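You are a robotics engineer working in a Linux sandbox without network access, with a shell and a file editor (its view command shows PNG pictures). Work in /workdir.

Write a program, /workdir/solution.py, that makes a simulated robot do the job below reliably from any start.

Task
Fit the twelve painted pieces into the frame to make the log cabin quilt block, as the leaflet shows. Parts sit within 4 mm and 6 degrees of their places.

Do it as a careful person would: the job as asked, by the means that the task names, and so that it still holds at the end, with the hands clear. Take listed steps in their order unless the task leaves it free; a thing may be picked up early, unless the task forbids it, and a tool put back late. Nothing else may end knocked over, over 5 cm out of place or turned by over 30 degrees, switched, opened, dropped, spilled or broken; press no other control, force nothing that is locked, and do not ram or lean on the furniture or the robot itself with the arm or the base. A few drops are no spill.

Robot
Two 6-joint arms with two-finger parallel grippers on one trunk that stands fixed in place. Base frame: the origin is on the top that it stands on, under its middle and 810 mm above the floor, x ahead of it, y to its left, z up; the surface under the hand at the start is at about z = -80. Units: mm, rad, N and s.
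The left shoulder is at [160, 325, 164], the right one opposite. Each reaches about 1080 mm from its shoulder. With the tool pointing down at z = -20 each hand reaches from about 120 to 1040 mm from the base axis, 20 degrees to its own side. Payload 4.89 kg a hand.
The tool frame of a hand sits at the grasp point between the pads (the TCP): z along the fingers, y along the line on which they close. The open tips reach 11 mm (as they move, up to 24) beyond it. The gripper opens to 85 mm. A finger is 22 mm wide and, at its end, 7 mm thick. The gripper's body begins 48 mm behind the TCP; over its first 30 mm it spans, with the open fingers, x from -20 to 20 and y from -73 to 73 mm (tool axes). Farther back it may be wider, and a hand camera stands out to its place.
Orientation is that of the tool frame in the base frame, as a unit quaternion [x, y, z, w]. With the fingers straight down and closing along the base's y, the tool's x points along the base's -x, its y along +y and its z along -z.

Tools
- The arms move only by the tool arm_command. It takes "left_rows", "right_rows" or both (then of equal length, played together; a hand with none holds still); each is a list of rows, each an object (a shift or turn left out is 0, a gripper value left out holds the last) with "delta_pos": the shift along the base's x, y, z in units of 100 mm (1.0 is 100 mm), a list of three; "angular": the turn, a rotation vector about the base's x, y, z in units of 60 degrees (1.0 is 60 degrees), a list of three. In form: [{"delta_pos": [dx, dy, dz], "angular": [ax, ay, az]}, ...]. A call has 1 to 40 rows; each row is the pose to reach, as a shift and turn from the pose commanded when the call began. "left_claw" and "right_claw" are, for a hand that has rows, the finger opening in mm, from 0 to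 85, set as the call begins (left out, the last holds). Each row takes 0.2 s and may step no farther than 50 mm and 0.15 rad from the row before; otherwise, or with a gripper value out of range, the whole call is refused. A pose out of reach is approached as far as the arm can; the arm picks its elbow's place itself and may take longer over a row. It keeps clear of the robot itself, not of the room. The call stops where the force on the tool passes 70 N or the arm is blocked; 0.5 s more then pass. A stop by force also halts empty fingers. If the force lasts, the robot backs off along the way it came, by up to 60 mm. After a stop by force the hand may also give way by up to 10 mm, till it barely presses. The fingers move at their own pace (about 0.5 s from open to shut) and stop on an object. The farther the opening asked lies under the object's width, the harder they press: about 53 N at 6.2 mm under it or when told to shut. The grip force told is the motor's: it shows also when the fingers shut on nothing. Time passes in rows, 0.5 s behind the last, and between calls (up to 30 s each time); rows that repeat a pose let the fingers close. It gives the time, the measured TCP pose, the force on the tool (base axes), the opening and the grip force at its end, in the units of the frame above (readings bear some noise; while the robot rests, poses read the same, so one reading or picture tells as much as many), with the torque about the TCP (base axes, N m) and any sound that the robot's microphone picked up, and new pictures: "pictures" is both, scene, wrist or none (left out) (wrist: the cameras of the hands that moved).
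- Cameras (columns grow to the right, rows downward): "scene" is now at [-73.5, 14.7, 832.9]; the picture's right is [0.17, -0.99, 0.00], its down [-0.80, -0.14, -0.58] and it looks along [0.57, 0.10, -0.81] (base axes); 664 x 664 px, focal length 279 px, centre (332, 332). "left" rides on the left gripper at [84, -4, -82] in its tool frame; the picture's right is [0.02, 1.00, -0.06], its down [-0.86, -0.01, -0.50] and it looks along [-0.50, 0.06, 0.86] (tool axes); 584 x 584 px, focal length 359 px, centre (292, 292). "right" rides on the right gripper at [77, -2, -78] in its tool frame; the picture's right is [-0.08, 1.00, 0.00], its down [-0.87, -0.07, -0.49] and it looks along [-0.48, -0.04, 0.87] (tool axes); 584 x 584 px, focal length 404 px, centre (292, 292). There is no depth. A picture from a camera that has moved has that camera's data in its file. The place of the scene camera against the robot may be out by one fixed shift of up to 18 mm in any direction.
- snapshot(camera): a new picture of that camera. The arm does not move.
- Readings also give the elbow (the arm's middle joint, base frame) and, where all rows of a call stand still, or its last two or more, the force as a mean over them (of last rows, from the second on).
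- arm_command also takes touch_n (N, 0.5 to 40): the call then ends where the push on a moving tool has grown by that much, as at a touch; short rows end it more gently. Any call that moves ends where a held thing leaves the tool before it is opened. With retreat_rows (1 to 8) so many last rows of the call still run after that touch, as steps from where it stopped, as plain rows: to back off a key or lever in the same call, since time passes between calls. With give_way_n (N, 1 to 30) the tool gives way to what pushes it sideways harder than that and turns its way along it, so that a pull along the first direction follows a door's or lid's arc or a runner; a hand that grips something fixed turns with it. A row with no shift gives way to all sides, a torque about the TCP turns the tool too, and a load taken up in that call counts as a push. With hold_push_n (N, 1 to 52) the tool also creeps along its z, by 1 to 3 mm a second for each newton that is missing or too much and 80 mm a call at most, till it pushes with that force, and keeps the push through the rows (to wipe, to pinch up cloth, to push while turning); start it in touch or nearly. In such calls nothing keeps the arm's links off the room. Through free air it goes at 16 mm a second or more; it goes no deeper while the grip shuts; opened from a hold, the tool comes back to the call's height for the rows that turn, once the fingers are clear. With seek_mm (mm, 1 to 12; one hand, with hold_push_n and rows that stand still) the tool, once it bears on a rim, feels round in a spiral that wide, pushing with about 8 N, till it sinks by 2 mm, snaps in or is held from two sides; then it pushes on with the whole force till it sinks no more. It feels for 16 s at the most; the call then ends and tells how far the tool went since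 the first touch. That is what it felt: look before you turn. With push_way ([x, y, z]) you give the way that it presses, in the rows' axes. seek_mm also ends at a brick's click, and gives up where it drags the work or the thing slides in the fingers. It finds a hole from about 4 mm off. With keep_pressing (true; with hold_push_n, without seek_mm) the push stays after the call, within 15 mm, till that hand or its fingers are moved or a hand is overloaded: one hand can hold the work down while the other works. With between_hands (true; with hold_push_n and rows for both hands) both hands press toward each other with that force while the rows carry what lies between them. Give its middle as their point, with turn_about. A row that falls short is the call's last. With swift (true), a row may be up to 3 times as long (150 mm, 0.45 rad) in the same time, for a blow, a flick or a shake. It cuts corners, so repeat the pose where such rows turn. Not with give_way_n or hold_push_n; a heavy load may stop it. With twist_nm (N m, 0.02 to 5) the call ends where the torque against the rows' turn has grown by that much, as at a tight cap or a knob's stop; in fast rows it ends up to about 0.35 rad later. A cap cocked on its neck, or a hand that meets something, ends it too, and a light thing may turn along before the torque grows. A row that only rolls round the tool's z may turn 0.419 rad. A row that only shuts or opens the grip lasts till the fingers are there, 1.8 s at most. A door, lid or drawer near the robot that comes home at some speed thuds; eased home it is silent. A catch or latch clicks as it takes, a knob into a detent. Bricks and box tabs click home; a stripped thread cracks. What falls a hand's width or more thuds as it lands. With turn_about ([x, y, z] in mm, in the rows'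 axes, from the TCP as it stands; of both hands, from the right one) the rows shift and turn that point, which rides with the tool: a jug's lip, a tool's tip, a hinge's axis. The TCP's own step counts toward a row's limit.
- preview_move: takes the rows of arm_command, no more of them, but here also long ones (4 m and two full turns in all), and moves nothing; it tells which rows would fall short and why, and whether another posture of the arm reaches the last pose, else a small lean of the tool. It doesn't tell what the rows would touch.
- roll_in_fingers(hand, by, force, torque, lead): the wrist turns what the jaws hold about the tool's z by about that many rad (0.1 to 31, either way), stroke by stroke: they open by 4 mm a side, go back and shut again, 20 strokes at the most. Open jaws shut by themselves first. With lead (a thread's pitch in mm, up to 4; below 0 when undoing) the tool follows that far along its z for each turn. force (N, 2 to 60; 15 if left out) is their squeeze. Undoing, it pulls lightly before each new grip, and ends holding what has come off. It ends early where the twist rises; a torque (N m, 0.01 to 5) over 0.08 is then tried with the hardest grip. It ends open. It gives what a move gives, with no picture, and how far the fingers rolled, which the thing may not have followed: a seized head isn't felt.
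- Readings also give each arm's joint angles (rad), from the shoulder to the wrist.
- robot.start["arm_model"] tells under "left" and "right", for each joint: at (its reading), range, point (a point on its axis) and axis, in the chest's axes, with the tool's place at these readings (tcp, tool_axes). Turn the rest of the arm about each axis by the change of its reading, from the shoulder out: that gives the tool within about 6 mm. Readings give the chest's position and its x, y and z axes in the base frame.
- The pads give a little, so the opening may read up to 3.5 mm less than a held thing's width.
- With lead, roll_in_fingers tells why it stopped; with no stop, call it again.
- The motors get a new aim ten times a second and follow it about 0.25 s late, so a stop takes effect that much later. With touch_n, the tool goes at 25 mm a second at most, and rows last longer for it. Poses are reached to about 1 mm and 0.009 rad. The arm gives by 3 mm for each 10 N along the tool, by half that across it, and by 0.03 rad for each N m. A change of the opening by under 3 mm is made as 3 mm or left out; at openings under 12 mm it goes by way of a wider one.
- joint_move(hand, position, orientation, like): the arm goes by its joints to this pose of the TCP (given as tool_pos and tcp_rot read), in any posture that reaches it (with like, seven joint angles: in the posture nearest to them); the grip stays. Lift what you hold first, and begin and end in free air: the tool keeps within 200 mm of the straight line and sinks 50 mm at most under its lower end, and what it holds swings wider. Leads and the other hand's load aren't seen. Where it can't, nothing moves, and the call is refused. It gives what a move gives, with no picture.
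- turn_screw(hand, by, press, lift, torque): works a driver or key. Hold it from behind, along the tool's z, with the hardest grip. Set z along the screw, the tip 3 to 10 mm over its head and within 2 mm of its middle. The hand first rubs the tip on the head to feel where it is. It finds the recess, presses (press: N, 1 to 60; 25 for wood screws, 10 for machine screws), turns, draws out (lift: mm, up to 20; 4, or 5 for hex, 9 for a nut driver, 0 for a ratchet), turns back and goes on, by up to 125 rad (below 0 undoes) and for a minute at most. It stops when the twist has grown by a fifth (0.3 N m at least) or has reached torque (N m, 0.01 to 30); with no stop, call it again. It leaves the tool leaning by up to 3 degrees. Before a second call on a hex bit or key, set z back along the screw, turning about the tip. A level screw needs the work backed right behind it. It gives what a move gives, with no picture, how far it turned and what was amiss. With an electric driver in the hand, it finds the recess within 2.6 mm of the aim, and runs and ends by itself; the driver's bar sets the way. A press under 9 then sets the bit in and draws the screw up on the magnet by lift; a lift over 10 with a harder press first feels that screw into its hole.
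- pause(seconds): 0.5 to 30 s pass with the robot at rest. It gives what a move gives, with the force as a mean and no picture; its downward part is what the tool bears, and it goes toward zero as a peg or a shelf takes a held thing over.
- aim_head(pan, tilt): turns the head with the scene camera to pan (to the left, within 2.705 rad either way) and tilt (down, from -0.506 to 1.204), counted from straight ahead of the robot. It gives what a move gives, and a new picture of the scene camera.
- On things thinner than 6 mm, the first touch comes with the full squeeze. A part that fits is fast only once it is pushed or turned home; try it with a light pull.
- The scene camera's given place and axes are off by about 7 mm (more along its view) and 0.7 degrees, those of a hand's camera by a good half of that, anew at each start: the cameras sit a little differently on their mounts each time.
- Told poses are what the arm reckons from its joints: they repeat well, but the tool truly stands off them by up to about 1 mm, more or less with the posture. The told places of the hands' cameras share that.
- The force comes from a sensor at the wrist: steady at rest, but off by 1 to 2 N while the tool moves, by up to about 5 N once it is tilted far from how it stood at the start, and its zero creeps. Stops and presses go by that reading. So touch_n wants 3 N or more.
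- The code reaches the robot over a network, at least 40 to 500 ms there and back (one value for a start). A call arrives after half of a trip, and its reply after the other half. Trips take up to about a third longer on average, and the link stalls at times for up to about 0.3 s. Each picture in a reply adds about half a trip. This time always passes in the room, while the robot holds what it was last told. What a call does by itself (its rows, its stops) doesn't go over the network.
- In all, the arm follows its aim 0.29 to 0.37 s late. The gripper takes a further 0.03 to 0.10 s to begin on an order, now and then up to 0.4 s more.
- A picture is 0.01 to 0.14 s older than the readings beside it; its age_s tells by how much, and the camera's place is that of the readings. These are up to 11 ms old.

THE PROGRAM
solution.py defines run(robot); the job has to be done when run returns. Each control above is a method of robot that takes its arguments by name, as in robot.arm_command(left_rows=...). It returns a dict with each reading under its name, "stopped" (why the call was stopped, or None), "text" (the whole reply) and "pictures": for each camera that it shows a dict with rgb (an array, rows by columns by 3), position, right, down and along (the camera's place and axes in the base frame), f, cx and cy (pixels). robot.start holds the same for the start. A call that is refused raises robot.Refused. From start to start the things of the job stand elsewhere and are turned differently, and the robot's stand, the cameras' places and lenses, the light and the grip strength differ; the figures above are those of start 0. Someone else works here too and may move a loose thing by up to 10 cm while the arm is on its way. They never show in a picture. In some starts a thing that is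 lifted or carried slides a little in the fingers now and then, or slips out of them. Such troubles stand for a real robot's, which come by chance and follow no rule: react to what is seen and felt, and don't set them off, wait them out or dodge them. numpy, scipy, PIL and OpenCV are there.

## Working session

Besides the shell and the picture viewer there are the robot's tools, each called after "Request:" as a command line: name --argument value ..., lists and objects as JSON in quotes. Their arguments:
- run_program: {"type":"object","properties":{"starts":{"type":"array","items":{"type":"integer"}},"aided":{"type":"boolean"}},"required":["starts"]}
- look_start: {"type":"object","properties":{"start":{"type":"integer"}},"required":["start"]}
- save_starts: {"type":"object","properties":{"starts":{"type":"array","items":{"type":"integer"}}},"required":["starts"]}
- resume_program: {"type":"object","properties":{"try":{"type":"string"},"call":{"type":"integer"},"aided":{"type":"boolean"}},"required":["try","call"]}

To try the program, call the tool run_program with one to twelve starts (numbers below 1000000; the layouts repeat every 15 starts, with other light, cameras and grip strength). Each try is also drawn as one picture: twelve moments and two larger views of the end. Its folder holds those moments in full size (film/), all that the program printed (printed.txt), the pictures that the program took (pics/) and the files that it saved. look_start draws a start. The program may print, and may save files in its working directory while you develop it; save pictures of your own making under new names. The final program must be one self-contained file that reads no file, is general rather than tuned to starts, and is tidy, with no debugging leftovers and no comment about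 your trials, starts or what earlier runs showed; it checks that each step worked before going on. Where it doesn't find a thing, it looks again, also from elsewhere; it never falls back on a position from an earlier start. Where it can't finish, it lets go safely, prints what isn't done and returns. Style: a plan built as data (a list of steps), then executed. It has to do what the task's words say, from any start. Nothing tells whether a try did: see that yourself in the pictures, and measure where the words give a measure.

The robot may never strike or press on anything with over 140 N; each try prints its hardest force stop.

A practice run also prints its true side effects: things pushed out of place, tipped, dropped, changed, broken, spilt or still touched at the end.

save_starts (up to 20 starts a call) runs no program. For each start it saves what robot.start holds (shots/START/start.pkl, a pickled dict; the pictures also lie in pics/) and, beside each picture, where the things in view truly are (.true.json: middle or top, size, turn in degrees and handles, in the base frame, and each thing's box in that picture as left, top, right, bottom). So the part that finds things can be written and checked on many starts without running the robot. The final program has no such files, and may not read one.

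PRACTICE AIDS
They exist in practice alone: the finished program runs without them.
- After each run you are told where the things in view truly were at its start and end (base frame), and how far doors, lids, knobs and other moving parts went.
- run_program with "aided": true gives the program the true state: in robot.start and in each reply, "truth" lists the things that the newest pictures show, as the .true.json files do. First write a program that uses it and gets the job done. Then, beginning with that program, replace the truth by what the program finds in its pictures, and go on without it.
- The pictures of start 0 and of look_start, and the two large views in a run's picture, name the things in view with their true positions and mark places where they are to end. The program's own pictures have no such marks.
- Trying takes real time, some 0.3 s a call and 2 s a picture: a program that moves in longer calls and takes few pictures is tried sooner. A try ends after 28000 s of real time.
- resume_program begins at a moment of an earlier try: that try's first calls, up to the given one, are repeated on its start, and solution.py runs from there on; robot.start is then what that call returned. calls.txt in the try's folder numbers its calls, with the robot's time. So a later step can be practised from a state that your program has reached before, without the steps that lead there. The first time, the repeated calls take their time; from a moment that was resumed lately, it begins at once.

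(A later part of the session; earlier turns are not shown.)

Request:
run_program --starts '[16,17,18,19,23,25,26,29]' --aided true

```text
start 16: the program crashed; ended at 915 s after 331 calls; force stops 0; side effects: none; picture: runs/017_start16/film.png
truly, at the start (base frame, mm): painted square middle [502.0, 268.0, -70.0], turned -83.0 degrees; painted strip middle [692.0, 238.0, -70.0], turned 120.0 degrees; painted strip middle [1071.0, 528.0, -70.0], turned 45.0 degrees; painted strip middle [603.0, 183.0, -70.0], turned -119.0 degrees; painted strip middle [865.0, 582.0, -70.0], turned 92.0 degrees; painted strip middle [608.0, 553.0, -70.0], turned 63.0 degrees; painted strip middle [514.0, 450.0, -70.0], turned -13.0 degrees; painted strip middle [1003.0, 557.0, -70.0], turned -156.0 degrees; painted strip middle [832.0, 755.0, -70.0], turned 37.0 degrees; painted strip middle [533.0, 372.0, -70.0], turned -139.0 degrees; painted strip middle [607.0, 311.0, -70.0], turned -140.0 degrees; painted strip middle [967.0, 667.0, -70.0], turned 77.0 degrees; block frame middle [757.0, 466.0, -61.0], turned -139.0 degrees
truly, at the end (base frame, mm): painted square middle [731.0, 460.0, -57.0], turned -49.0 degrees; painted strip middle [724.0, 485.0, -57.0], turned -139.0 degrees; painted strip middle [758.0, 499.0, -57.0], turned 131.0 degrees; painted strip middle [763.0, 458.0, -57.0], turned -139.0 degrees; painted strip middle [713.0, 445.0, -57.0], turned 131.0 degrees; painted strip middle [708.0, 503.0, -57.0], turned 41.0 degrees; painted strip middle [775.0, 515.0, -57.0], turned -49.0 degrees; painted strip middle [778.0, 440.0, -57.0], turned -139.0 degrees; painted strip middle [694.0, 429.0, -57.0], turned -49.0 degrees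; painted strip middle [692.0, 521.0, -57.0], turned -139.0 degrees; painted strip middle [792.0, 531.0, -57.0], turned -49.0 degrees; painted strip middle [794.0, 423.0, -57.0], turned 41.0 degrees; block leaflet middle [991.0, 223.0, 61.0], turned -146.0 degrees; block frame middle [757.0, 466.0, -61.0], turned -139.0 degrees
[26] Fitting the white square: it slipped out of the fingers.
[45] Fitting the white strip: it slipped out of the fingers.
[100] Fitting the short light blue strip: it slipped out of the fingers.
[138] Fitting the short cream strip: it slipped out of the fingers.
[187] Fitting the short blue strip: it slipped out of the fingers.
[273] Fitting the short navy strip: it slipped out of the fingers.
[283] Fitting the short navy strip: it slipped out of the fingers.
Traceback (most recent call last):
  File "solution.py", line 1593, in run
    _run(r)
    ~~~~^^^
  File "solution.py", line 1536, in run
    do_step(builder, *step)
    ~~~~~~~^^^^^^^^^^^^^^^^
  File "solution.py", line 1526, in do_step
    return action(builder, *arguments)
  File "solution.py", line 1502, in check_block
    self.look_over_block()
    ~~~~~~~~~~~~~~~~~~~~^^
  File "solution.py", line 1499, in look_over_block
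    self.inspect(None, top, 290, bearing(top - self.arm.base) + self.skew)
    ~~~~~~~~~~~~^^^^^^^^^^^^^^^^^^^^^^^^^^^^^^^^^^^^^^^^^^^^^^^^^^^^^^^^^^
  File "solution.py", line 1578, in _inspect2
    _S[len(b.robot.log)] = dict(_state(b), piece=PIECES.index(piece))
                                                 ~~~~~~~~~~~~^^^^^^^
ValueError: None is not in list

start 17: the program crashed; ended at 1022 s after 350 calls; force stops 0; side effects: none; picture: runs/017_start17/film.png
truly, at the start (base frame, mm): painted square middle [709.0, -387.0, -68.0], turned -25.0 degrees; painted strip middle [382.0, -383.0, -68.0], turned 140.0 degrees; painted strip middle [939.0, -332.0, -68.0], turned 132.0 degrees; painted strip middle [403.0, -206.0, -68.0], turned -163.0 degrees; painted strip middle [841.0, -81.0, -68.0], turned -18.0 degrees; painted strip middle [1034.0, -372.0, -68.0], turned -115.0 degrees; painted strip middle [428.0, -81.0, -68.0], turned 32.0 degrees; painted strip middle [888.0, -265.0, -68.0], turned -175.0 degrees; painted strip middle [1044.0, -69.0, -68.0], turned -1.0 degrees; painted strip middle [389.0, -148.0, -68.0], turned -178.0 degrees; painted strip middle [486.0, -337.0, -68.0], turned 72.0 degrees; painted strip middle [978.0, -178.0, -68.0], turned 168.0 degrees; block leaflet middle [603.0, -559.0, 57.0], turned -167.0 degrees; block frame middle [667.0, -231.0, -59.0], turned -178.0 degrees
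truly, at the end (base frame, mm): painted square middle [641.0, -218.0, -54.0], turned 2.0 degrees; painted strip middle [652.0, -192.0, -54.0], turned -178.0 degrees; painted strip middle [691.0, -203.0, -54.0], turned 92.0 degrees; painted strip middle [667.0, -242.0, -54.0], turned -178.0 degrees; painted strip middle [615.0, -218.0, -54.0], turned -88.0 degrees; painted strip middle [651.0, -166.0, -54.0], turned -178.0 degrees; painted strip middle [716.0, -201.0, -54.0], turned 92.0 degrees; painted strip middle [667.0, -267.0, -54.0], turned -178.0 degrees; painted strip middle [589.0, -219.0, -54.0], turned 92.0 degrees; painted strip middle [650.0, -140.0, -54.0], turned -178.0 degrees; painted strip middle [741.0, -200.0, -54.0], turned 92.0 degrees; painted strip middle [669.0, -292.0, -54.0], turned -178.0 degrees; block frame middle [666.0, -230.0, -59.0], turned -178.0 degrees; block leaflet middle [603.0, -559.0, 57.0], turned -167.0 degrees
[84] Fitting the short cream strip: it slipped out of the fingers.
[215] Fitting the short navy strip: it slipped out of the fingers.
[225] Fitting the short navy strip: it slipped out of the fingers.
[250] Fitting the short navy strip: it slipped out of the fingers.
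[269] Fitting the short navy strip: it slipped out of the fingers.
[279] Fitting the short navy strip: it slipped out of the fingers.
[318] Fitting the long navy strip: it slipped out of the fingers.
Traceback (most recent call last):
  File "solution.py", line 1593, in run
    _run(r)
    ~~~~^^^
  File "solution.py", line 1536, in run
    do_step(builder, *step)
    ~~~~~~~^^^^^^^^^^^^^^^^
  File "solution.py", line 1526, in do_step
    return action(builder, *arguments)
  File "solution.py", line 1502, in check_block
    self.look_over_block()
    ~~~~~~~~~~~~~~~~~~~~^^
  File "solution.py", line 1499, in look_over_block
    self.inspect(None, top, 290, bearing(top - self.arm.base) + self.skew)
    ~~~~~~~~~~~~^^^^^^^^^^^^^^^^^^^^^^^^^^^^^^^^^^^^^^^^^^^^^^^^^^^^^^^^^^
  File "solution.py", line 1578, in _inspect2
    _S[len(b.robot.log)] = dict(_state(b), piece=PIECES.index(piece))
                                                 ~~~~~~~~~~~~^^^^^^^
ValueError: None is not in list

start 18: the program ran to its end; ended at 1582 s after 519 calls; force stops 0; side effects: none; picture: runs/017_start18/film.png
truly, at the start (base frame, mm): painted square middle [603.0, -252.0, -66.0], turned 87.0 degrees; painted strip middle [543.0, -401.0, -66.0], turned -164.0 degrees; painted strip middle [902.0, -192.0, -66.0], turned -112.0 degrees; painted strip middle [526.0, -253.0, -66.0], turned 178.0 degrees; painted strip middle [969.0, -284.0, -66.0], turned 167.0 degrees; painted strip middle [966.0, -449.0, -66.0], turned -55.0 degrees; painted strip middle [538.0, -117.0, -66.0], turned -12.0 degrees; painted strip middle [1019.0, -352.0, -66.0], turned 174.0 degrees; painted strip middle [846.0, -95.0, -66.0], turned 11.0 degrees; painted strip middle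 [454.0, -209.0, -66.0], turned 4.0 degrees; painted strip middle [553.0, -329.0, -66.0], turned -151.0 degrees; painted strip middle [1025.0, -177.0, -66.0], turned 153.0 degrees; block leaflet middle [675.0, -580.0, 61.0], turned -169.0 degrees; block frame middle [749.0, -267.0, -58.0], turned -179.0 degrees
truly, at the end (base frame, mm): painted square middle [726.0, -256.0, -54.0], turned -89.0 degrees; painted strip middle [737.0, -233.0, -54.0], turned -179.0 degrees; painted strip middle [770.0, -244.0, -54.0], turned -89.0 degrees; painted strip middle [748.0, -277.0, -54.0], turned -179.0 degrees; painted strip middle [703.0, -256.0, -54.0], turned 91.0 degrees; painted strip middle [736.0, -211.0, -54.0], turned 0.0 degrees; painted strip middle [792.0, -243.0, -54.0], turned -89.0 degrees; painted strip middle [748.0, -299.0, -54.0], turned -179.0 degrees; painted strip middle [681.0, -255.0, -54.0], turned -89.0 degrees; painted strip middle [735.0, -188.0, -54.0], turned 1.0 degrees; painted strip middle [814.0, -243.0, -54.0], turned -89.0 degrees; painted strip middle [749.0, -323.0, -51.0], turned 1.0 degrees; block frame middle [748.0, -267.0, -58.0], turned -179.0 degrees; block leaflet middle [675.0, -580.0, 61.0], turned -169.0 degrees
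[26] Fitting the white square: it slipped out of the fingers.
[50] Fitting the white strip: it slipped out of the fingers.
[74] Fitting the short light blue strip: it slipped out of the fingers.
[118] Fitting the short cream strip: it slipped out of the fingers.
[129] Fitting the short cream strip: it slipped out of the fingers.
[214] Fitting the long blue strip: it slipped out of the fingers.
[267] Fitting the long grey strip: it slipped out of the fingers.
[307] Fitting the short navy strip: it slipped out of the fingers.
[317] Fitting the short navy strip: it slipped out of the fingers.
[365] Fitting the long navy strip: it slipped out of the fingers.
[377] Fitting the long navy strip: it slipped out of the fingers.
[383] Fitting the long navy strip: the fingers can't get at it.
[385] Fitting the long navy strip: the fingers can't get at it.
[389] Fitting the long navy strip: the fingers can't get at it.
[391] Fitting the long navy strip: the fingers can't get at it.
[393] Fitting the long navy strip: the fingers can't get at it.
[455] Fitting the long navy strip: the fingers can't get at it.
[511] Fitting the long navy strip: the fingers can't get at it.
[518] Stopped: the long navy strip won't go into its slot. Not done: fit the long navy strip, check the whole block,

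start 19: the program crashed; ended at 878 s after 303 calls; force stops 0; side effects: none; picture: runs/017_start19/film.png
truly, at the start (base frame, mm): painted square middle [578.0, -357.0, -65.0], turned 25.0 degrees; painted strip middle [441.0, -390.0, -65.0], turned -148.0 degrees; painted strip middle [899.0, -176.0, -65.0], turned 93.0 degrees; painted strip middle [687.0, -123.0, -65.0], turned 22.0 degrees; painted strip middle [1053.0, -189.0, -65.0], turned 173.0 degrees; painted strip middle [977.0, -346.0, -65.0], turned -3.0 degrees; painted strip middle [448.0, -131.0, -65.0], turned -5.0 degrees; painted strip middle [983.0, -399.0, -65.0], turned 163.0 degrees; painted strip middle [878.0, -290.0, -65.0], turned -105.0 degrees; painted strip middle [493.0, -231.0, -65.0], turned -148.0 degrees; painted strip middle [363.0, -300.0, -65.0], turned -80.0 degrees; painted strip middle [1005.0, -267.0, -65.0], turned -174.0 degrees; block leaflet middle [801.0, -588.0, 70.0], turned -170.0 degrees
truly, at the end (base frame, mm): painted square middle [712.0, -281.0, -52.0], turned -3.0 degrees; painted strip middle [724.0, -259.0, -52.0], turned 177.0 degrees; painted strip middle [759.0, -272.0, -52.0], turned 87.0 degrees; painted strip middle [733.0, -305.0, -52.0], turned -3.0 degrees; painted strip middle [688.0, -280.0, -52.0], turned -93.0 degrees; painted strip middle [725.0, -235.0, -52.0], turned -3.0 degrees; painted strip middle [782.0, -273.0, -52.0], turned -93.0 degrees; painted strip middle [732.0, -329.0, -52.0], turned 177.0 degrees; painted strip middle [664.0, -278.0, -52.0], turned -93.0 degrees; painted strip middle [726.0, -211.0, -52.0], turned 177.0 degrees; painted strip middle [805.0, -273.0, -52.0], turned -93.0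 degrees; painted strip middle [731.0, -352.0, -52.0], turned 177.0 degrees; block leaflet middle [801.0, -588.0, 70.0], turned -170.0 degrees; block frame middle [734.0, -295.0, -56.0], turned 177.0 degrees
[75] Fitting the long light blue strip: it slipped out of the fingers.
[85] Fitting the long light blue strip: it slipped out of the fingers.
[119] Fitting the short cream strip: it slipped out of the fingers.
[198] Fitting the long grey strip: it slipped out of the fingers.
[220] Fitting the long grey strip: it slipped out of the fingers.
[257] Fitting the short navy strip: it slipped out of the fingers.
Traceback (most recent call last):
  File "solution.py", line 1593, in run
    _run(r)
    ~~~~^^^
  File "solution.py", line 1536, in run
    do_step(builder, *step)
    ~~~~~~~^^^^^^^^^^^^^^^^
  File "solution.py", line 1526, in do_step
    return action(builder, *arguments)
  File "solution.py", line 1502, in check_block
    self.look_over_block()
    ~~~~~~~~~~~~~~~~~~~~^^
  File "solution.py", line 1499, in look_over_block
    self.inspect(None, top, 290, bearing(top - self.arm.base) + self.skew)
    ~~~~~~~~~~~~^^^^^^^^^^^^^^^^^^^^^^^^^^^^^^^^^^^^^^^^^^^^^^^^^^^^^^^^^^
  File "solution.py", line 1578, in _inspect2
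    _S[len(b.robot.log)] = dict(_state(b), piece=PIECES.index(piece))
                                                 ~~~~~~~~~~~~^^^^^^^
ValueError: None is not in list

start 23: the program ran to its end; ended at 1594 s after 471 calls; force stops 0; side effects: none; picture: runs/017_start23/film.png
truly, at the start (base frame, mm): painted square middle [605.0, -273.0, -67.0], turned 23.0 degrees; painted strip middle [569.0, -515.0, -67.0], turned -33.0 degrees; painted strip middle [906.0, -193.0, -67.0], turned -161.0 degrees; painted strip middle [389.0, -344.0, -67.0], turned -94.0 degrees; painted strip middle [935.0, -569.0, -67.0], turned -57.0 degrees; painted strip middle [1067.0, -285.0, -67.0], turned 4.0 degrees; painted strip middle [743.0, -182.0, -67.0], turned 154.0 degrees; painted strip middle [976.0, -473.0, -67.0], turned 175.0 degrees; painted strip middle [972.0, -234.0, -67.0], turned 100.0 degrees; painted strip middle [542.0, -202.0, -67.0], turned -160.0 degrees; painted strip middle [548.0, -400.0, -67.0], turned -173.0 degrees; painted strip middle [1051.0, -364.0, -67.0], turned 177.0 degrees; block leaflet middle [646.0, -673.0, 54.0], turned -176.0 degrees
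truly, at the end (base frame, mm): painted square middle [750.0, -349.0, -54.0], turned -2.0 degrees; painted strip middle [762.0, -327.0, -54.0], turned -2.0 degrees; painted strip middle [797.0, -339.0, -54.0], turned -92.0 degrees; painted strip middle [772.0, -373.0, -54.0], turned 178.0 degrees; painted strip middle [726.0, -348.0, -54.0], turned -92.0 degrees; painted strip middle [762.0, -303.0, -54.0], turned -2.0 degrees; painted strip middle [820.0, -339.0, -54.0], turned 88.0 degrees; painted strip middle [771.0, -396.0, -54.0], turned 178.0 degrees; painted strip middle [702.0, -347.0, -54.0], turned 88.0 degrees; painted strip middle [763.0, -279.0, -54.0], turned 178.0 degrees; painted strip middle [843.0, -340.0, -54.0], turned -92.0 degrees; painted strip middle [771.0, -420.0, -54.0], turned 178.0 degrees; block frame middle [773.0, -363.0, -59.0], turned 178.0 degrees; block leaflet middle [646.0, -673.0, 54.0], turned -176.0 degrees

[210] Fitting the long cream strip: it slipped out of the fingers.
[250] Fitting the short blue strip: it slipped out of the fingers.
[260] Fitting the short blue strip: it slipped out of the fingers.
[305] Fitting the short grey strip: it slipped out of the fingers.
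[333] Fitting the long grey strip: the fingers can't get at it.
[335] Fitting the long grey strip: the fingers can't get at it.
[337] Fitting the long grey strip: the fingers can't get at it.
[339] Fitting the long grey strip: the fingers can't get at it.
[341] Fitting the long grey strip: the fingers can't get at it.
[343] Fitting the long grey strip: the fingers can't get at it.
[390] Fitting the long navy strip: it slipped out of the fingers.
[419] Fitting the long navy strip: the fingers can't get at it.
[421] Fitting the long navy strip: the fingers can't get at it.
[423] Fitting the long navy strip: the fingers can't get at it.
[425] Fitting the long navy strip: the fingers can't get at it.
[427] Fitting the long navy strip: the fingers can't get at it.
[429] Fitting the long navy strip: the fingers can't get at it.
[431] Fitting the long navy strip: the fingers can't get at it.
[433] Fitting the long navy strip: the fingers can't get at it.
[435] Fitting the long navy strip: the fingers can't get at it.
[437] Fitting the long navy strip: the fingers can't get at it.
[439] Fitting the long navy strip: the fingers can't get at it.
[441] Fitting the long navy strip: the fingers can't get at it.
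[443] Fitting the long navy strip: the fingers can't get at it.
[445] Fitting the long navy strip: the fingers can't get at it.
[447] Fitting the long navy strip: the fingers can't get at it.
[449] Fitting the long navy strip: the fingers can't get at it.
[451] Fitting the long navy strip: the fingers can't get at it.
[453] Fitting the long navy strip: the fingers can't get at it.
[455] Fitting the long navy strip: the fingers can't get at it.
[457] Fitting the long navy strip: the fingers can't get at it.
[459] Fitting the long navy strip: the fingers can't get at it.
[461] Fitting the long navy strip: the fingers can't get at it.
[463] Fitting the long navy strip: the fingers can't get at it.
[465] Fitting the long navy strip: the fingers can't get at it.
[467] Fitting the long navy strip: the fingers can't get at it.
[469] Fitting the long navy strip: the fingers can't get at it.
[470] Stopped: the long navy strip won't go into its slot. Not done: fit the long navy strip, check the whole block,

start 25: the program crashed; ended at 849 s after 292 calls; force stops 0; side effects: none; picture: runs/017_start25/film.png
truly, at the start (base frame, mm): painted square middle [626.0, -52.0, -67.0], turned -140.0 degrees; painted strip middle [600.0, -403.0, -67.0], turned 144.0 degrees; painted strip middle [685.0, -65.0, -67.0], turned -171.0 degrees; painted strip middle [550.0, -102.0, -67.0], turned 172.0 degrees; painted strip middle [829.0, -71.0, -67.0], turned 72.0 degrees; painted strip middle [988.0, -254.0, -67.0], turned 25.0 degrees; painted strip middle [437.0, -239.0, -67.0], turned 25.0 degrees; painted strip middle [986.0, -382.0, -67.0], turned 167.0 degrees; painted strip middle [983.0, -128.0, -67.0], turned -162.0 degrees; painted strip middle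 [434.0, -140.0, -67.0], turned -149.0 degrees; painted strip middle [551.0, -220.0, -67.0], turned -90.0 degrees; painted strip middle [819.0, -391.0, -67.0], turned -169.0 degrees; block leaflet middle [736.0, -557.0, 59.0], turned 179.0 degrees; block frame middle [740.0, -232.0, -59.0], turned 179.0 degrees
truly, at the end (base frame, mm): painted square middle [717.0, -218.0, -55.0], turned 179.0 degrees; painted strip middle [728.0, -197.0, -55.0], turned 179.0 degrees; painted strip middle [761.0, -208.0, -55.0], turned 89.0 degrees; painted strip middle [738.0, -241.0, -55.0], turned 179.0 degrees; painted strip middle [695.0, -217.0, -55.0], turned 89.0 degrees; painted strip middle [728.0, -174.0, -55.0], turned -2.0 degrees; painted strip middle [783.0, -208.0, -55.0], turned 89.0 degrees; painted strip middle [738.0, -263.0, -55.0], turned 179.0 degrees; painted strip middle [672.0, -217.0, -55.0], turned -91.0 degrees; painted strip middle [729.0, -151.0, -55.0], turned 179.0 degrees; painted strip middle [806.0, -208.0, -55.0], turned -91.0 degrees; painted strip middle [738.0, -285.0, -55.0], turned 179.0 degrees; block leaflet middle [736.0, -557.0, 59.0], turned 179.0 degrees; block frame middle [739.0, -231.0, -59.0], turned 179.0 degrees
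[40] Fitting the white strip: it slipped out of the fingers.
[138] Fitting the short blue strip: it isn't where it was.
[167] Fitting the long blue strip: the fingers didn't close on it.
[201] Fitting the short grey strip: it slipped out of the fingers.
[285] Fitting the long navy strip: the fingers can't get at it.
[287] Fitting the long navy strip: the fingers can't get at it.
[289] Fitting the long navy strip: the fingers can't get at it.
Traceback (most recent call last):
  File "solution.py", line 1593, in run
    _run(r)
    ~~~~^^^
  File "solution.py", line 1536, in run
    do_step(builder, *step)
    ~~~~~~~^^^^^^^^^^^^^^^^
  File "solution.py", line 1526, in do_step
    return action(builder, *arguments)
  File "solution.py", line 1502, in check_block
    self.look_over_block()
    ~~~~~~~~~~~~~~~~~~~~^^
  File "solution.py", line 1499, in look_over_block
    self.inspect(None, top, 290, bearing(top - self.arm.base) + self.skew)
    ~~~~~~~~~~~~^^^^^^^^^^^^^^^^^^^^^^^^^^^^^^^^^^^^^^^^^^^^^^^^^^^^^^^^^^
  File "solution.py", line 1578, in _inspect2
    _S[len(b.robot.log)] = dict(_state(b), piece=PIECES.index(piece))
                                                 ~~~~~~~~~~~~^^^^^^^
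ValueError: None is not in list

start 26: the program crashed; ended at 955 s after 348 calls; force stops 0; side effects: none; picture: runs/017_start26/film.png
truly, at the start (base frame, mm): painted square middle [704.0, -420.0, -62.0], turned -168.0 degrees; painted strip middle [498.0, -300.0, -62.0], turned -37.0 degrees; painted strip middle [752.0, -90.0, -62.0], turned 126.0 degrees; painted strip middle [555.0, -301.0, -62.0], turned -91.0 degrees; painted strip middle [1114.0, -293.0, -62.0], turned 42.0 degrees; painted strip middle [1052.0, -108.0, -62.0], turned -135.0 degrees; painted strip middle [485.0, -83.0, -62.0], turned -174.0 degrees; painted strip middle [940.0, -422.0, -62.0], turned 156.0 degrees; painted strip middle [915.0, -75.0, -62.0], turned 165.0 degrees; painted strip middle [486.0, -173.0, -62.0], turned 173.0 degrees; painted strip middle [432.0, -409.0, -62.0], turned 150.0 degrees; painted strip middle [1020.0, -222.0, -62.0], turned 179.0 degrees; block frame middle [753.0, -251.0, -53.0], turned 178.0 degrees; block leaflet middle [824.0, -579.0, 62.0], turned 176.0 degrees
truly, at the end (base frame, mm): painted square middle [728.0, -237.0, -48.0], turned 178.0 degrees; painted strip middle [741.0, -213.0, -48.0], turned -2.0 degrees; painted strip middle [777.0, -226.0, -48.0], turned 88.0 degrees; painted strip middle [751.0, -261.0, -48.0], turned 178.0 degrees; painted strip middle [703.0, -235.0, -48.0], turned 88.0 degrees; painted strip middle [741.0, -188.0, -48.0], turned 178.0 degrees; painted strip middle [801.0, -226.0, -48.0], turned 88.0 degrees; painted strip middle [750.0, -285.0, -48.0], turned 178.0 degrees; painted strip middle [678.0, -234.0, -48.0], turned 88.0 degrees; painted strip middle [742.0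, -163.0, -48.0], turned 178.0 degrees; painted strip middle [825.0, -226.0, -48.0], turned 88.0 degrees; painted strip middle [750.0, -310.0, -48.0], turned 178.0 degrees; block leaflet middle [824.0, -579.0, 62.0], turned 176.0 degrees; block frame middle [752.0, -250.0, -53.0], turned 178.0 degrees
[22] Fitting the white square: it isn't where it was.
[56] Fitting the white strip: it slipped out of the fingers.
[67] Fitting the white strip: it slipped out of the fingers.
[77] Fitting the white strip: it slipped out of the fingers.
[87] Fitting the white strip: it slipped out of the fingers.
[186] Fitting the short blue strip: it slipped out of the fingers.
[214] Fitting the long blue strip: it slipped out of the fingers.
[225] Fitting the long blue strip: it slipped out of the fingers.
[254] Fitting the short grey strip: it slipped out of the fingers.
Traceback (most recent call last):
  File "solution.py", line 1593, in run
    _run(r)
    ~~~~^^^
  File "solution.py", line 1536, in run
    do_step(builder, *step)
    ~~~~~~~^^^^^^^^^^^^^^^^
  File "solution.py", line 1526, in do_step
    return action(builder, *arguments)
  File "solution.py", line 1502, in check_block
    self.look_over_block()
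    ~~~~~~~~~~~~~~~~~~~~^^
  File "solution.py", line 1499, in look_over_block
    self.inspect(None, top, 290, bearing(top - self.arm.base) + self.skew)
    ~~~~~~~~~~~~^^^^^^^^^^^^^^^^^^^^^^^^^^^^^^^^^^^^^^^^^^^^^^^^^^^^^^^^^^
  File "solution.py", line 1578, in _inspect2
    _S[len(b.robot.log)] = dict(_state(b), piece=PIECES.index(piece))
                                                 ~~~~~~~~~~~~^^^^^^^
ValueError: None is not in list

start 29: the program crashed; ended at 928 s after 338 calls; force stops 0; side effects: none; picture: runs/017_start29/film.png
truly, at the start (base frame, mm): painted square middle [482.0, 463.0, -70.0], turned 17.0 degrees; painted strip middle [694.0, 230.0, -70.0], turned -67.0 degrees; painted strip middle [802.0, 710.0, -70.0], turned -151.0 degrees; painted strip middle [567.0, 216.0, -70.0], turned -149.0 degrees; painted strip middle [967.0, 674.0, -70.0], turned 40.0 degrees; painted strip middle [889.0, 589.0, -70.0], turned -132.0 degrees; painted strip middle [559.0, 542.0, -70.0], turned -95.0 degrees; painted strip middle [1008.0, 553.0, -70.0], turned -126.0 degrees; painted strip middle [880.0, 685.0, -70.0], turned 46.0 degrees; painted strip middle [416.0, 332.0, -70.0], turned -143.0 degrees; painted strip middle [577.0, 384.0, -70.0], turned -44.0 degrees; painted strip middle [890.0, 406.0, -70.0], turned 52.0 degrees; block frame middle [750.0, 486.0, -62.0], turned -136.0 degrees
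truly, at the end (base frame, mm): painted square middle [722.0, 479.0, -57.0], turned 44.0 degrees; painted strip middle [714.0, 505.0, -57.0], turned 44.0 degrees; painted strip middle [748.0, 521.0, -57.0], turned 134.0 degrees; painted strip middle [756.0, 478.0, -57.0], turned -136.0 degrees; painted strip middle [704.0, 463.0, -57.0], turned -46.0 degrees; painted strip middle [697.0, 522.0, -57.0], turned -137.0 degrees; painted strip middle [765.0, 538.0, -57.0], turned -46.0 degrees; painted strip middle [772.0, 461.0, -57.0], turned -136.0 degrees; painted strip middle [686.0, 446.0, -57.0], turned -46.0 degrees; painted strip middle [680.0, 540.0, -57.0], turned -136.0 degrees; painted strip middle [782.0, 554.0, -57.0], turned -46.0 degrees; painted strip middle [789.0, 444.0, -57.0], turned 44.0 degrees; block frame middle [748.0, 486.0, -62.0], turned -136.0 degrees; block leaflet middle [1028.0, 287.0, 64.0], turned -132.0 degrees
[55] Fitting the short light blue strip: it slipped out of the fingers.
[75] Fitting the short light blue strip: it slipped out of the fingers.
[85] Fitting the short light blue strip: it slipped out of the fingers.
[105] Fitting the short light blue strip: it slipped out of the fingers.
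[128] Fitting the short light blue strip: it slipped out of the fingers.
[152] Fitting the long light blue strip: it slipped out of the fingers.
[263] Fitting the short grey strip: it slipped out of the fingers.
[316] Fitting the long navy strip: it slipped out of the fingers.
Traceback (most recent call last):
  File "solution.py", line 1593, in run
    _run(r)
    ~~~~^^^
  File "solution.py", line 1536, in run
    do_step(builder, *step)
    ~~~~~~~^^^^^^^^^^^^^^^^
  File "solution.py", line 1526, in do_step
    return action(builder, *arguments)
  File "solution.py", line 1502, in check_block
    self.look_over_block()
    ~~~~~~~~~~~~~~~~~~~~^^
  File "solution.py", line 1499, in look_over_block
    self.inspect(None, top, 290, bearing(top - self.arm.base) + self.skew)
    ~~~~~~~~~~~~^^^^^^^^^^^^^^^^^^^^^^^^^^^^^^^^^^^^^^^^^^^^^^^^^^^^^^^^^^
  File "solution.py", line 1578, in _inspect2
    _S[len(b.robot.log)] = dict(_state(b), piece=PIECES.index(piece))
                                                 ~~~~~~~~~~~~^^^^^^^
ValueError: None is not in list
```

```bash
cd /workdir && ls && cat mk.sh && wc -l src/*.py dev_tail.py off.py && cat src/a_head.py src/b_arm.py
```

```text
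collect.py
dbg.sh
dev_tail.py
e1.py
e2.py
e3.py
ed.py
fits.pkl
lib0.py
mk.sh
mont.py
off.py
pics
plotl.py
pv.py
runs
shots
solution.py
src
src_v1
src_v2
start0
summ.py
t1.py
t10.py
t11.py
t12.py
t13.py
t14.py
t15.py
t16.py
t17.py
t18.py
t19.py
t2.py
t20.py
t21.py
t22.py
t23.py
t3.py
t4.py
t5.py
t6.py
t7.py
t8.py
t9.py
truth.py
v
#!/bin/bash
cd /workdir; for f in src/*.py; do cat $f; echo; echo; done | head -n -2 > solution.py
if [ "$1" = final ]; then sed -i '/^ *DEBUG(/d' solution.py; else cat dev_tail.py >> solution.py; fi
python3 -c "import solution" && wc -l solution.py
  192 src/a_head.py
  161 src/b_arm.py
  156 src/c_view.py
  174 src/d_frame.py
  325 src/e_things.py
   47 src/f_grip.py
  475 src/g_job.py
   66 dev_tail.py
   88 off.py
 1684 total
"""Fits the twelve painted pieces into the frame to make the log cabin block.

One hand finds the frame, calibrates its camera on it and surveys the pieces. Round by round, as the
leaflet shows, it takes each piece by its top edge, slides it against the growing block and sets it down.
Lengths are in mm and angles in rad. Sizes of the kit are nominal and are multiplied by the measured scale.
"""
from collections import Counter
from contextlib import suppress
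from dataclasses import dataclass, replace
from itertools import islice, product

import cv2
import numpy as np
from scipy import ndimage
from scipy.spatial import ConvexHull
from scipy.spatial.transform import Rotation

UNIT, PLAY, THICK, BEVEL = 24.0, 0.5, 18.0, 0.3
RIM_IN, RIM_OUT, JIG_OUT = 84.6, 102.0, 115.0       # half widths
RIM_TOP, TABLE_TOP = 7.0, -13.0                     # heights over the frame's floor
FINGER = 22.0                                       # a finger's width
ROUGH_TOP = -45.0                                   # about where the centre square's top is, before it is measured
HIGH = 270.0                                        # a TCP height that clears everything on the table

UP = np.array([0.0, 0.0, 1.0])
EAST, SOUTH, WEST, NORTH = (1, 0), (0, -1), (-1, 0), (0, 1)     # in the frame, with its hanger to the north


@dataclass(frozen=True)
class Piece:
    name: str
    units: int      # its length
    blue: bool
    side: tuple     # the side of the block that it is laid against
    slot: tuple     # its middle, in units from the centre square


PIECES = [
    Piece("white square", 1, False, EAST, (1, 0)),
    Piece("white strip", 2, False, SOUTH, (0.5, -1)),
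    Piece("short light blue strip", 2, True, WEST, (-1, -0.5)),
    Piece("long light blue strip", 3, True, NORTH, (0, 1)),
    Piece("short cream strip", 3, False, EAST, (2, 0)),
    Piece("long cream strip", 4, False, SOUTH, (0.5, -2)),
    Piece("short blue strip", 4, True, WEST, (-2, -0.5)),
    Piece("long blue strip", 5, True, NORTH, (0, 2)),
    Piece("short grey strip", 5, False, EAST, (3, 0)),
    Piece("long grey strip", 6, False, SOUTH, (0.5, -3)),
    Piece("short navy strip", 6, True, WEST, (-3, -0.5)),
    Piece("long navy strip", 7, True, NORTH, (0, 3)),
]


class Trouble(Exception):
    """Something did not work, and may be tried again."""


class Impossible(Exception):
    """The job can't be finished."""


# ---------------------------------------------------------------- geometry

def turn(vector):
    return cv2.Rodrigues(np.asarray(vector, float))[0]


def turn_vector(matrix):
    return Rotation.from_matrix(matrix).as_rotvec()


def unit(v):
    return v / np.maximum(np.linalg.norm(v, axis=-1, keepdims=True), 1e-9)


def heading(angle):
    return np.array([np.cos(angle), np.sin(angle), 0.0])


def bearing(v):
    return np.arctan2(v[1], v[0])


def wrap(angle, period=2 * np.pi):
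    return (angle + period / 2) % period - period / 2


def swing(a, b):
    """The shortest turn, as a vector, that takes direction a to direction b."""
    axis = np.cross(a, b)
    return unit(axis) * np.arctan2(np.linalg.norm(axis), a @ b)


@dataclass(frozen=True)
class Pose:
    at: np.ndarray
    axes: np.ndarray

    def world(self, points):
        return np.asarray(points, float) @ self.axes.T + self.at

    def local(self, points):
        return (points - self.at) @ self.axes

    def shifted(self, by):
        return replace(self, at=self.at + by)

    def carries(self, other):
        """A pose given in this one's axes, in the base frame."""
        return replace(other, at=self.world(other.at), axes=self.axes @ other.axes)

    def sees(self, other):
        """A pose given in the base frame, in this one's axes."""
        return replace(other, at=self.local(other.at), axes=self.axes.T @ other.axes)

    def holder(self, load):
        """Where the tool stands when a load, given in the tool's axes, is in this pose."""
        axes = self.axes @ load.axes.T
        return Pose(self.at - axes @ load.at, axes)

    def turned(self, vector):
        """Turned about its own axes."""
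        return replace(self, axes=self.axes @ turn(vector))


@dataclass(frozen=True)
class Box(Pose):
    """A cuboid with x along its length and z up."""
    half: np.ndarray

    @property
    def top(self):
        return self.world([0, 0, self.half[2]])

    @property
    def tilt(self):
        return np.arccos(min(1.0, self.axes[2, 2]))

    def corners(self):
        return self.world(np.array(list(product((-1, 1), repeat=3))) * self.half)

    def footprint(self, margin=0.0):
        """Points that cover its underside and a margin around it."""
        x, y = self.half[:2] + margin
        return self.world(list(product(np.linspace(-x, x, 15), np.linspace(-y, y, 5), [-self.half[2]])))

    def distance(self, points):
        """How far points lie outside; below zero inside."""
        beyond = np.abs(self.local(points)) - self.half
        return np.linalg.norm(np.maximum(beyond, 0), axis=-1) + np.minimum(beyond.max(-1), 0)

    def headroom(self, points):
        """How far the lowest of those points that are over it or close beside it stands above it."""
        heights = self.corners()[:, 2]
        levels = np.linspace(heights.min(), heights.max(), 4)[:, None, None] * UP
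        close = self.distance(points * [1, 1, 0] + levels).min(0) < 15
        return points[close, 2].min(initial=np.inf) - heights.max()

    def hides(self, eye, points):
        """Which of the points the box hides from the eye."""
        start = self.local(points)
        ray = self.local(eye) - start + 1e-9
        a, b = (-self.half - start) / ray, (self.half - start) / ray
        return np.maximum(np.minimum(a, b).max(-1), 0) < np.maximum(a, b).min(-1)


def between(a, b, share):
    return Pose(a.at + share * (b.at - a.at), turn(share * turn_vector(b.axes @ a.axes.T)) @ a.axes)


def hand_axes(yaw, lean=(0.0, 0.0, 0.0)):
    """The tool pointing down with its camera looking toward yaw, then leant by a turn vector."""
    return turn(lean) @ turn(UP * yaw) @ np.diag([-1.0, 1.0, -1.0])


def yaw_and_lean(axes):
    lean = swing(-UP, axes[:, 2])
    return bearing(turn(-lean) @ -axes[:, 0]), lean


def tip_reach(opening):
    """How far the finger tips stand beyond the TCP."""
    return np.interp(opening, [0, 15, 25, 35, 50, 65, 75, 85], [23.7, 24.0, 23.7, 22.9, 20.9, 17.4, 14.3, 10.7])


def gripper_outline(opening):
    """Corners of cross sections through the gripper, in the tool's axes, by finger and from the tip back."""
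    pad, tip = opening / 2, tip_reach(opening)
    cuts = [(11, pad, pad + 7, tip), (11, pad, pad + 12, tip - 8), (11, pad, pad + 16, tip - 16),
            (13, pad, pad + 20, tip - 38), (20, pad, pad + 29, tip - 44), (20, pad / 3, 65, -52),
            (29, 0, 65, -56), (37, 0, 65, -85)]
    return np.array([[[(s * x, side * y, z) for y in ys for s in (-1, 0, 1)] for x, *ys, z in cuts] for side in (-1, 1)])
# ---------------------------------------------------------------- the arm

class Arm:
    """One arm: what it can reach without touching the leaflet, and its moves."""

    def __init__(self, robot, side):
        self.robot, self.side, self.reply = robot, side, robot.start
        model = robot.start["arm_model"][side]
        joints, across = np.array(model["point"]), np.array(model["axis"][1])
        self.base = joints[0] + robot.start["chest position"]
        self.links = [np.linalg.norm(np.cross(joints[i + 1] - joints[i], across)) for i in (2, 3)]
        self.links.append(abs((joints[6] - joints[5]) @ model["axis"][5]))
        self.offsets = [(joints[i] - joints[0]) @ across for i in (1, 4, 5)]
        self.hand_length = abs((model["tcp"] - joints[5]) @ model["axis"][6])
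        self.aim = self.pose
        self.mount = np.zeros(8)    # the camera's shift and turn against its given place, and the hand's tilt
        self.leaflet = None
        self.load = None            # the held piece's box, in the tool's axes

    def reading(self, name):
        return self.reply[f"{self.side}_{name}"]

    @property
    def pose(self):
        return Pose(np.array(self.reading("tool_pos")), Rotation.from_quat(self.reading("tcp_rot")).as_matrix())

    @property
    def holds(self):
        return self.reading("finger_force") > 8 and self.reading("width") > 10

    def posture(self, pose):
        """The arm's heading, the wrist's roll and balls (x, y, z, radius) around the arm; None out of reach."""
        upper, fore, wrist = self.links
        tool = pose.axes[:, 2]
        hub = pose.at - self.hand_length * tool
        radius = np.linalg.norm((hub - self.base)[:2])
        if radius < 230:
            return None
        swivel = bearing(hub - self.base) - np.arcsin(self.offsets[2] / radius)
        ahead, across = heading(swivel), heading(swivel + np.pi / 2)
        link = unit(np.cross(tool, across))
        knuckle = hub - wrist * link - self.offsets[2] * across
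        span = np.linalg.norm(knuckle - self.base)
        roll = np.arctan2(np.cross(link, pose.axes[:, 0]) @ tool, -link @ pose.axes[:, 0])
        if not 170 < span < upper + fore - 4 or abs(roll) > 2.97:
            return None
        rise = np.arctan2((knuckle - self.base)[2], (knuckle - self.base) @ ahead)
        rise += np.arccos((upper ** 2 + span ** 2 - fore ** 2) / (2 * upper * span))
        elbow = self.base + upper * (np.cos(rise) * ahead + np.sin(rise) * UP)
        rods = [(self.base + self.offsets[0] * across, elbow + self.offsets[0] * across, 62, 8),
                (elbow, elbow + self.offsets[0] * across, 68, 3),
                (elbow + self.offsets[1] * across, knuckle + self.offsets[1] * across, 46, 12),
                (knuckle - 0.15 * self.offsets[2] * across, knuckle + self.offsets[2] * across, 50, 5),
                (hub - (wrist + 25) * link, hub, 50, 4),
                (hub - 25 * tool, pose.world([0, 0, -90]), 46, 6),
                (pose.world([0, -48, -55]), pose.world([0, 48, -55]), 27, 4),
                (pose.world([0, -22, -5]), pose.world([0, 22, -5]), 18, 3),
                (pose.world([50, 0, -105]), pose.world([88, 0, -92]), 34, 2)]
        balls = np.vstack([np.linspace([*a, size], [*b, size], n) for a, b, size, n in rods])
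        return swivel, roll, balls

    def room(self, pose):
        """The arm's least distance to the leaflet and to the tables; below zero where the pose won't do."""
        posture = self.posture(pose)
        if posture is None:
            return -1.0
        centres, sizes = posture[2][:, :3], posture[2][:, 3]
        ground = np.where(np.linalg.norm((centres - self.base)[:, :2], axis=1) < 260, 0.0, ROUGH_TOP - 10)
        room = 3 * np.delete(centres[:, 2] - sizes - ground, np.s_[-9:-2]).min()
        if self.leaflet is not None:
            room = min(room, (self.leaflet.distance(centres) - sizes).min())
            if self.load is not None:
                room = min(room, self.leaflet.distance(pose.carries(self.load).corners()).min() + 8)
        return room

    def line(self, start, goal, step=40.0):
        """Poses from start to goal, easing in and out, rolling the way that the wrist allows."""
        (yaw, lean), (end_yaw, end_lean) = yaw_and_lean(start.axes), yaw_and_lean(goal.axes)
        a, b = self.posture(start), self.posture(goal)
        rolled = b[0] + b[1] - a[0] - a[1] if a and b else 0.0
        by = rolled + wrap(end_yaw - yaw - rolled)
        count = max(np.linalg.norm(goal.at - start.at) / step, (abs(by) + np.linalg.norm(end_lean - lean)) / 0.14)
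        paces = [0.4] + [1.0] * int(count + 0.2) + [0.4] if count > 0.4 else [1.0]
        return [Pose(start.at + t * (goal.at - start.at), hand_axes(yaw + t * by, lean + t * (end_lean - lean)))
                for t in np.cumsum(paces) / sum(paces)]

    def play(self, poses, claw=None, picture=False, **options):
        """Runs through the poses and settles. Tells whether the arm got to the end unstopped."""
        poses = poses + poses[-1:]
        if claw is not None:
            options[f"{self.side}_claw"] = float(claw)
        while poses:
            count = 40
            if any(np.linalg.norm(turn_vector(p.axes @ self.aim.axes.T)) > 2.9 for p in poses[:40]):
                count = 20
            batch, poses = poses[:count], poses[count:]
            options[f"{self.side}_rows"] = [
                {"delta_pos": ((p.at - self.aim.at) / 100).tolist(),
                 "angular": (turn_vector(p.axes @ self.aim.axes.T) / (np.pi / 3)).tolist()} for p in batch]
            self.reply = self.robot.arm_command(pictures="wrist" if picture and not poses else "none", **options)
            self.aim = self.stopped_at([self.aim, *batch]) if self.reply["stopped"] else batch[-1]
            astray = np.linalg.norm(self.pose.at - self.aim.at) > 6
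            self.aim = between(self.aim, self.pose, 1.0 if astray else 0.15)
            if self.load is not None and not self.holds:
                raise Trouble("it slipped out of the fingers")
            if astray or self.reply["stopped"]:
                return False
        return True

    def stopped_at(self, path):
        """After a touch, the commanded pose is the one on the path nearest to the tool."""
        if "the measured one" in self.reply["stopped"]:
            return self.pose
        at = self.pose.at
        steps = [(a, b, b.at - a.at) for a, b in zip(path, path[1:])]
        nearest = [between(a, b, np.clip((at - a.at) @ way / max(way @ way, 1e-9), 0, 1)) for a, b, way in steps]
        return min(nearest, key=lambda pose: np.linalg.norm(pose.at - at))

    def move(self, *goals, step=40.0, **options):
        poses = [self.aim]
        for goal in goals:
            poses += self.line(poses[-1], goal, step)
        return self.play(poses[1:], **options)

    def feel(self, *goals, step=3.0, force=4.0):
        """Moves slowly until the hand touches something. Tells whether it did."""
        return not self.move(*goals, step=step, touch_n=force)

    def set_claw(self, opening, **options):
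        self.play([self.aim] * 3, claw=opening, **options)

    def route(self, start, goal, hub, step):
        """Poses through free air: straight if that is clear, else by way of the hub, where the hand may turn."""
        upright = [hand_axes(yaw_and_lean(pose.axes)[0]) for pose in (start, goal)]
        ways = [[]]
        for at in (hub, hub + 55 * UP, hub + 155 * UP):
            ways += [[Pose(at, goal.axes)], [Pose(at, start.axes)], [Pose(at, axes) for axes in upright],
                     [Pose(at, hand_axes(bearing(hub - self.base)))]]
        wanted = min(self.room(start), self.room(goal), 23.0) - 3
        best, most = None, -np.inf
        for way in ways:
            stops = [start, *way, goal]
            poses = [pose for a, b in zip(stops, stops[1:]) for pose in self.line(a, b, step)]
            room = min(self.room(pose) for pose in poses)
            if room > most:
                best, most = poses, room
            if room >= max(wanted, 0):
                break
        if most < min(wanted, 0):
            raise Trouble("there is no clear way for the arm")
        return best

    def follow(self, poses, **options):
        if not self.play(poses, **options):
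            raise Trouble(f"the arm was held up ({self.reply['stopped']})")

    def view(self):
        """The hand camera's picture of this moment."""
        if self.side not in self.reply["pictures"]:
            self.play([self.aim], picture=True)
        return View(self.reply["pictures"][self.side], self.mount, self.pose, self.reading("width"))
```

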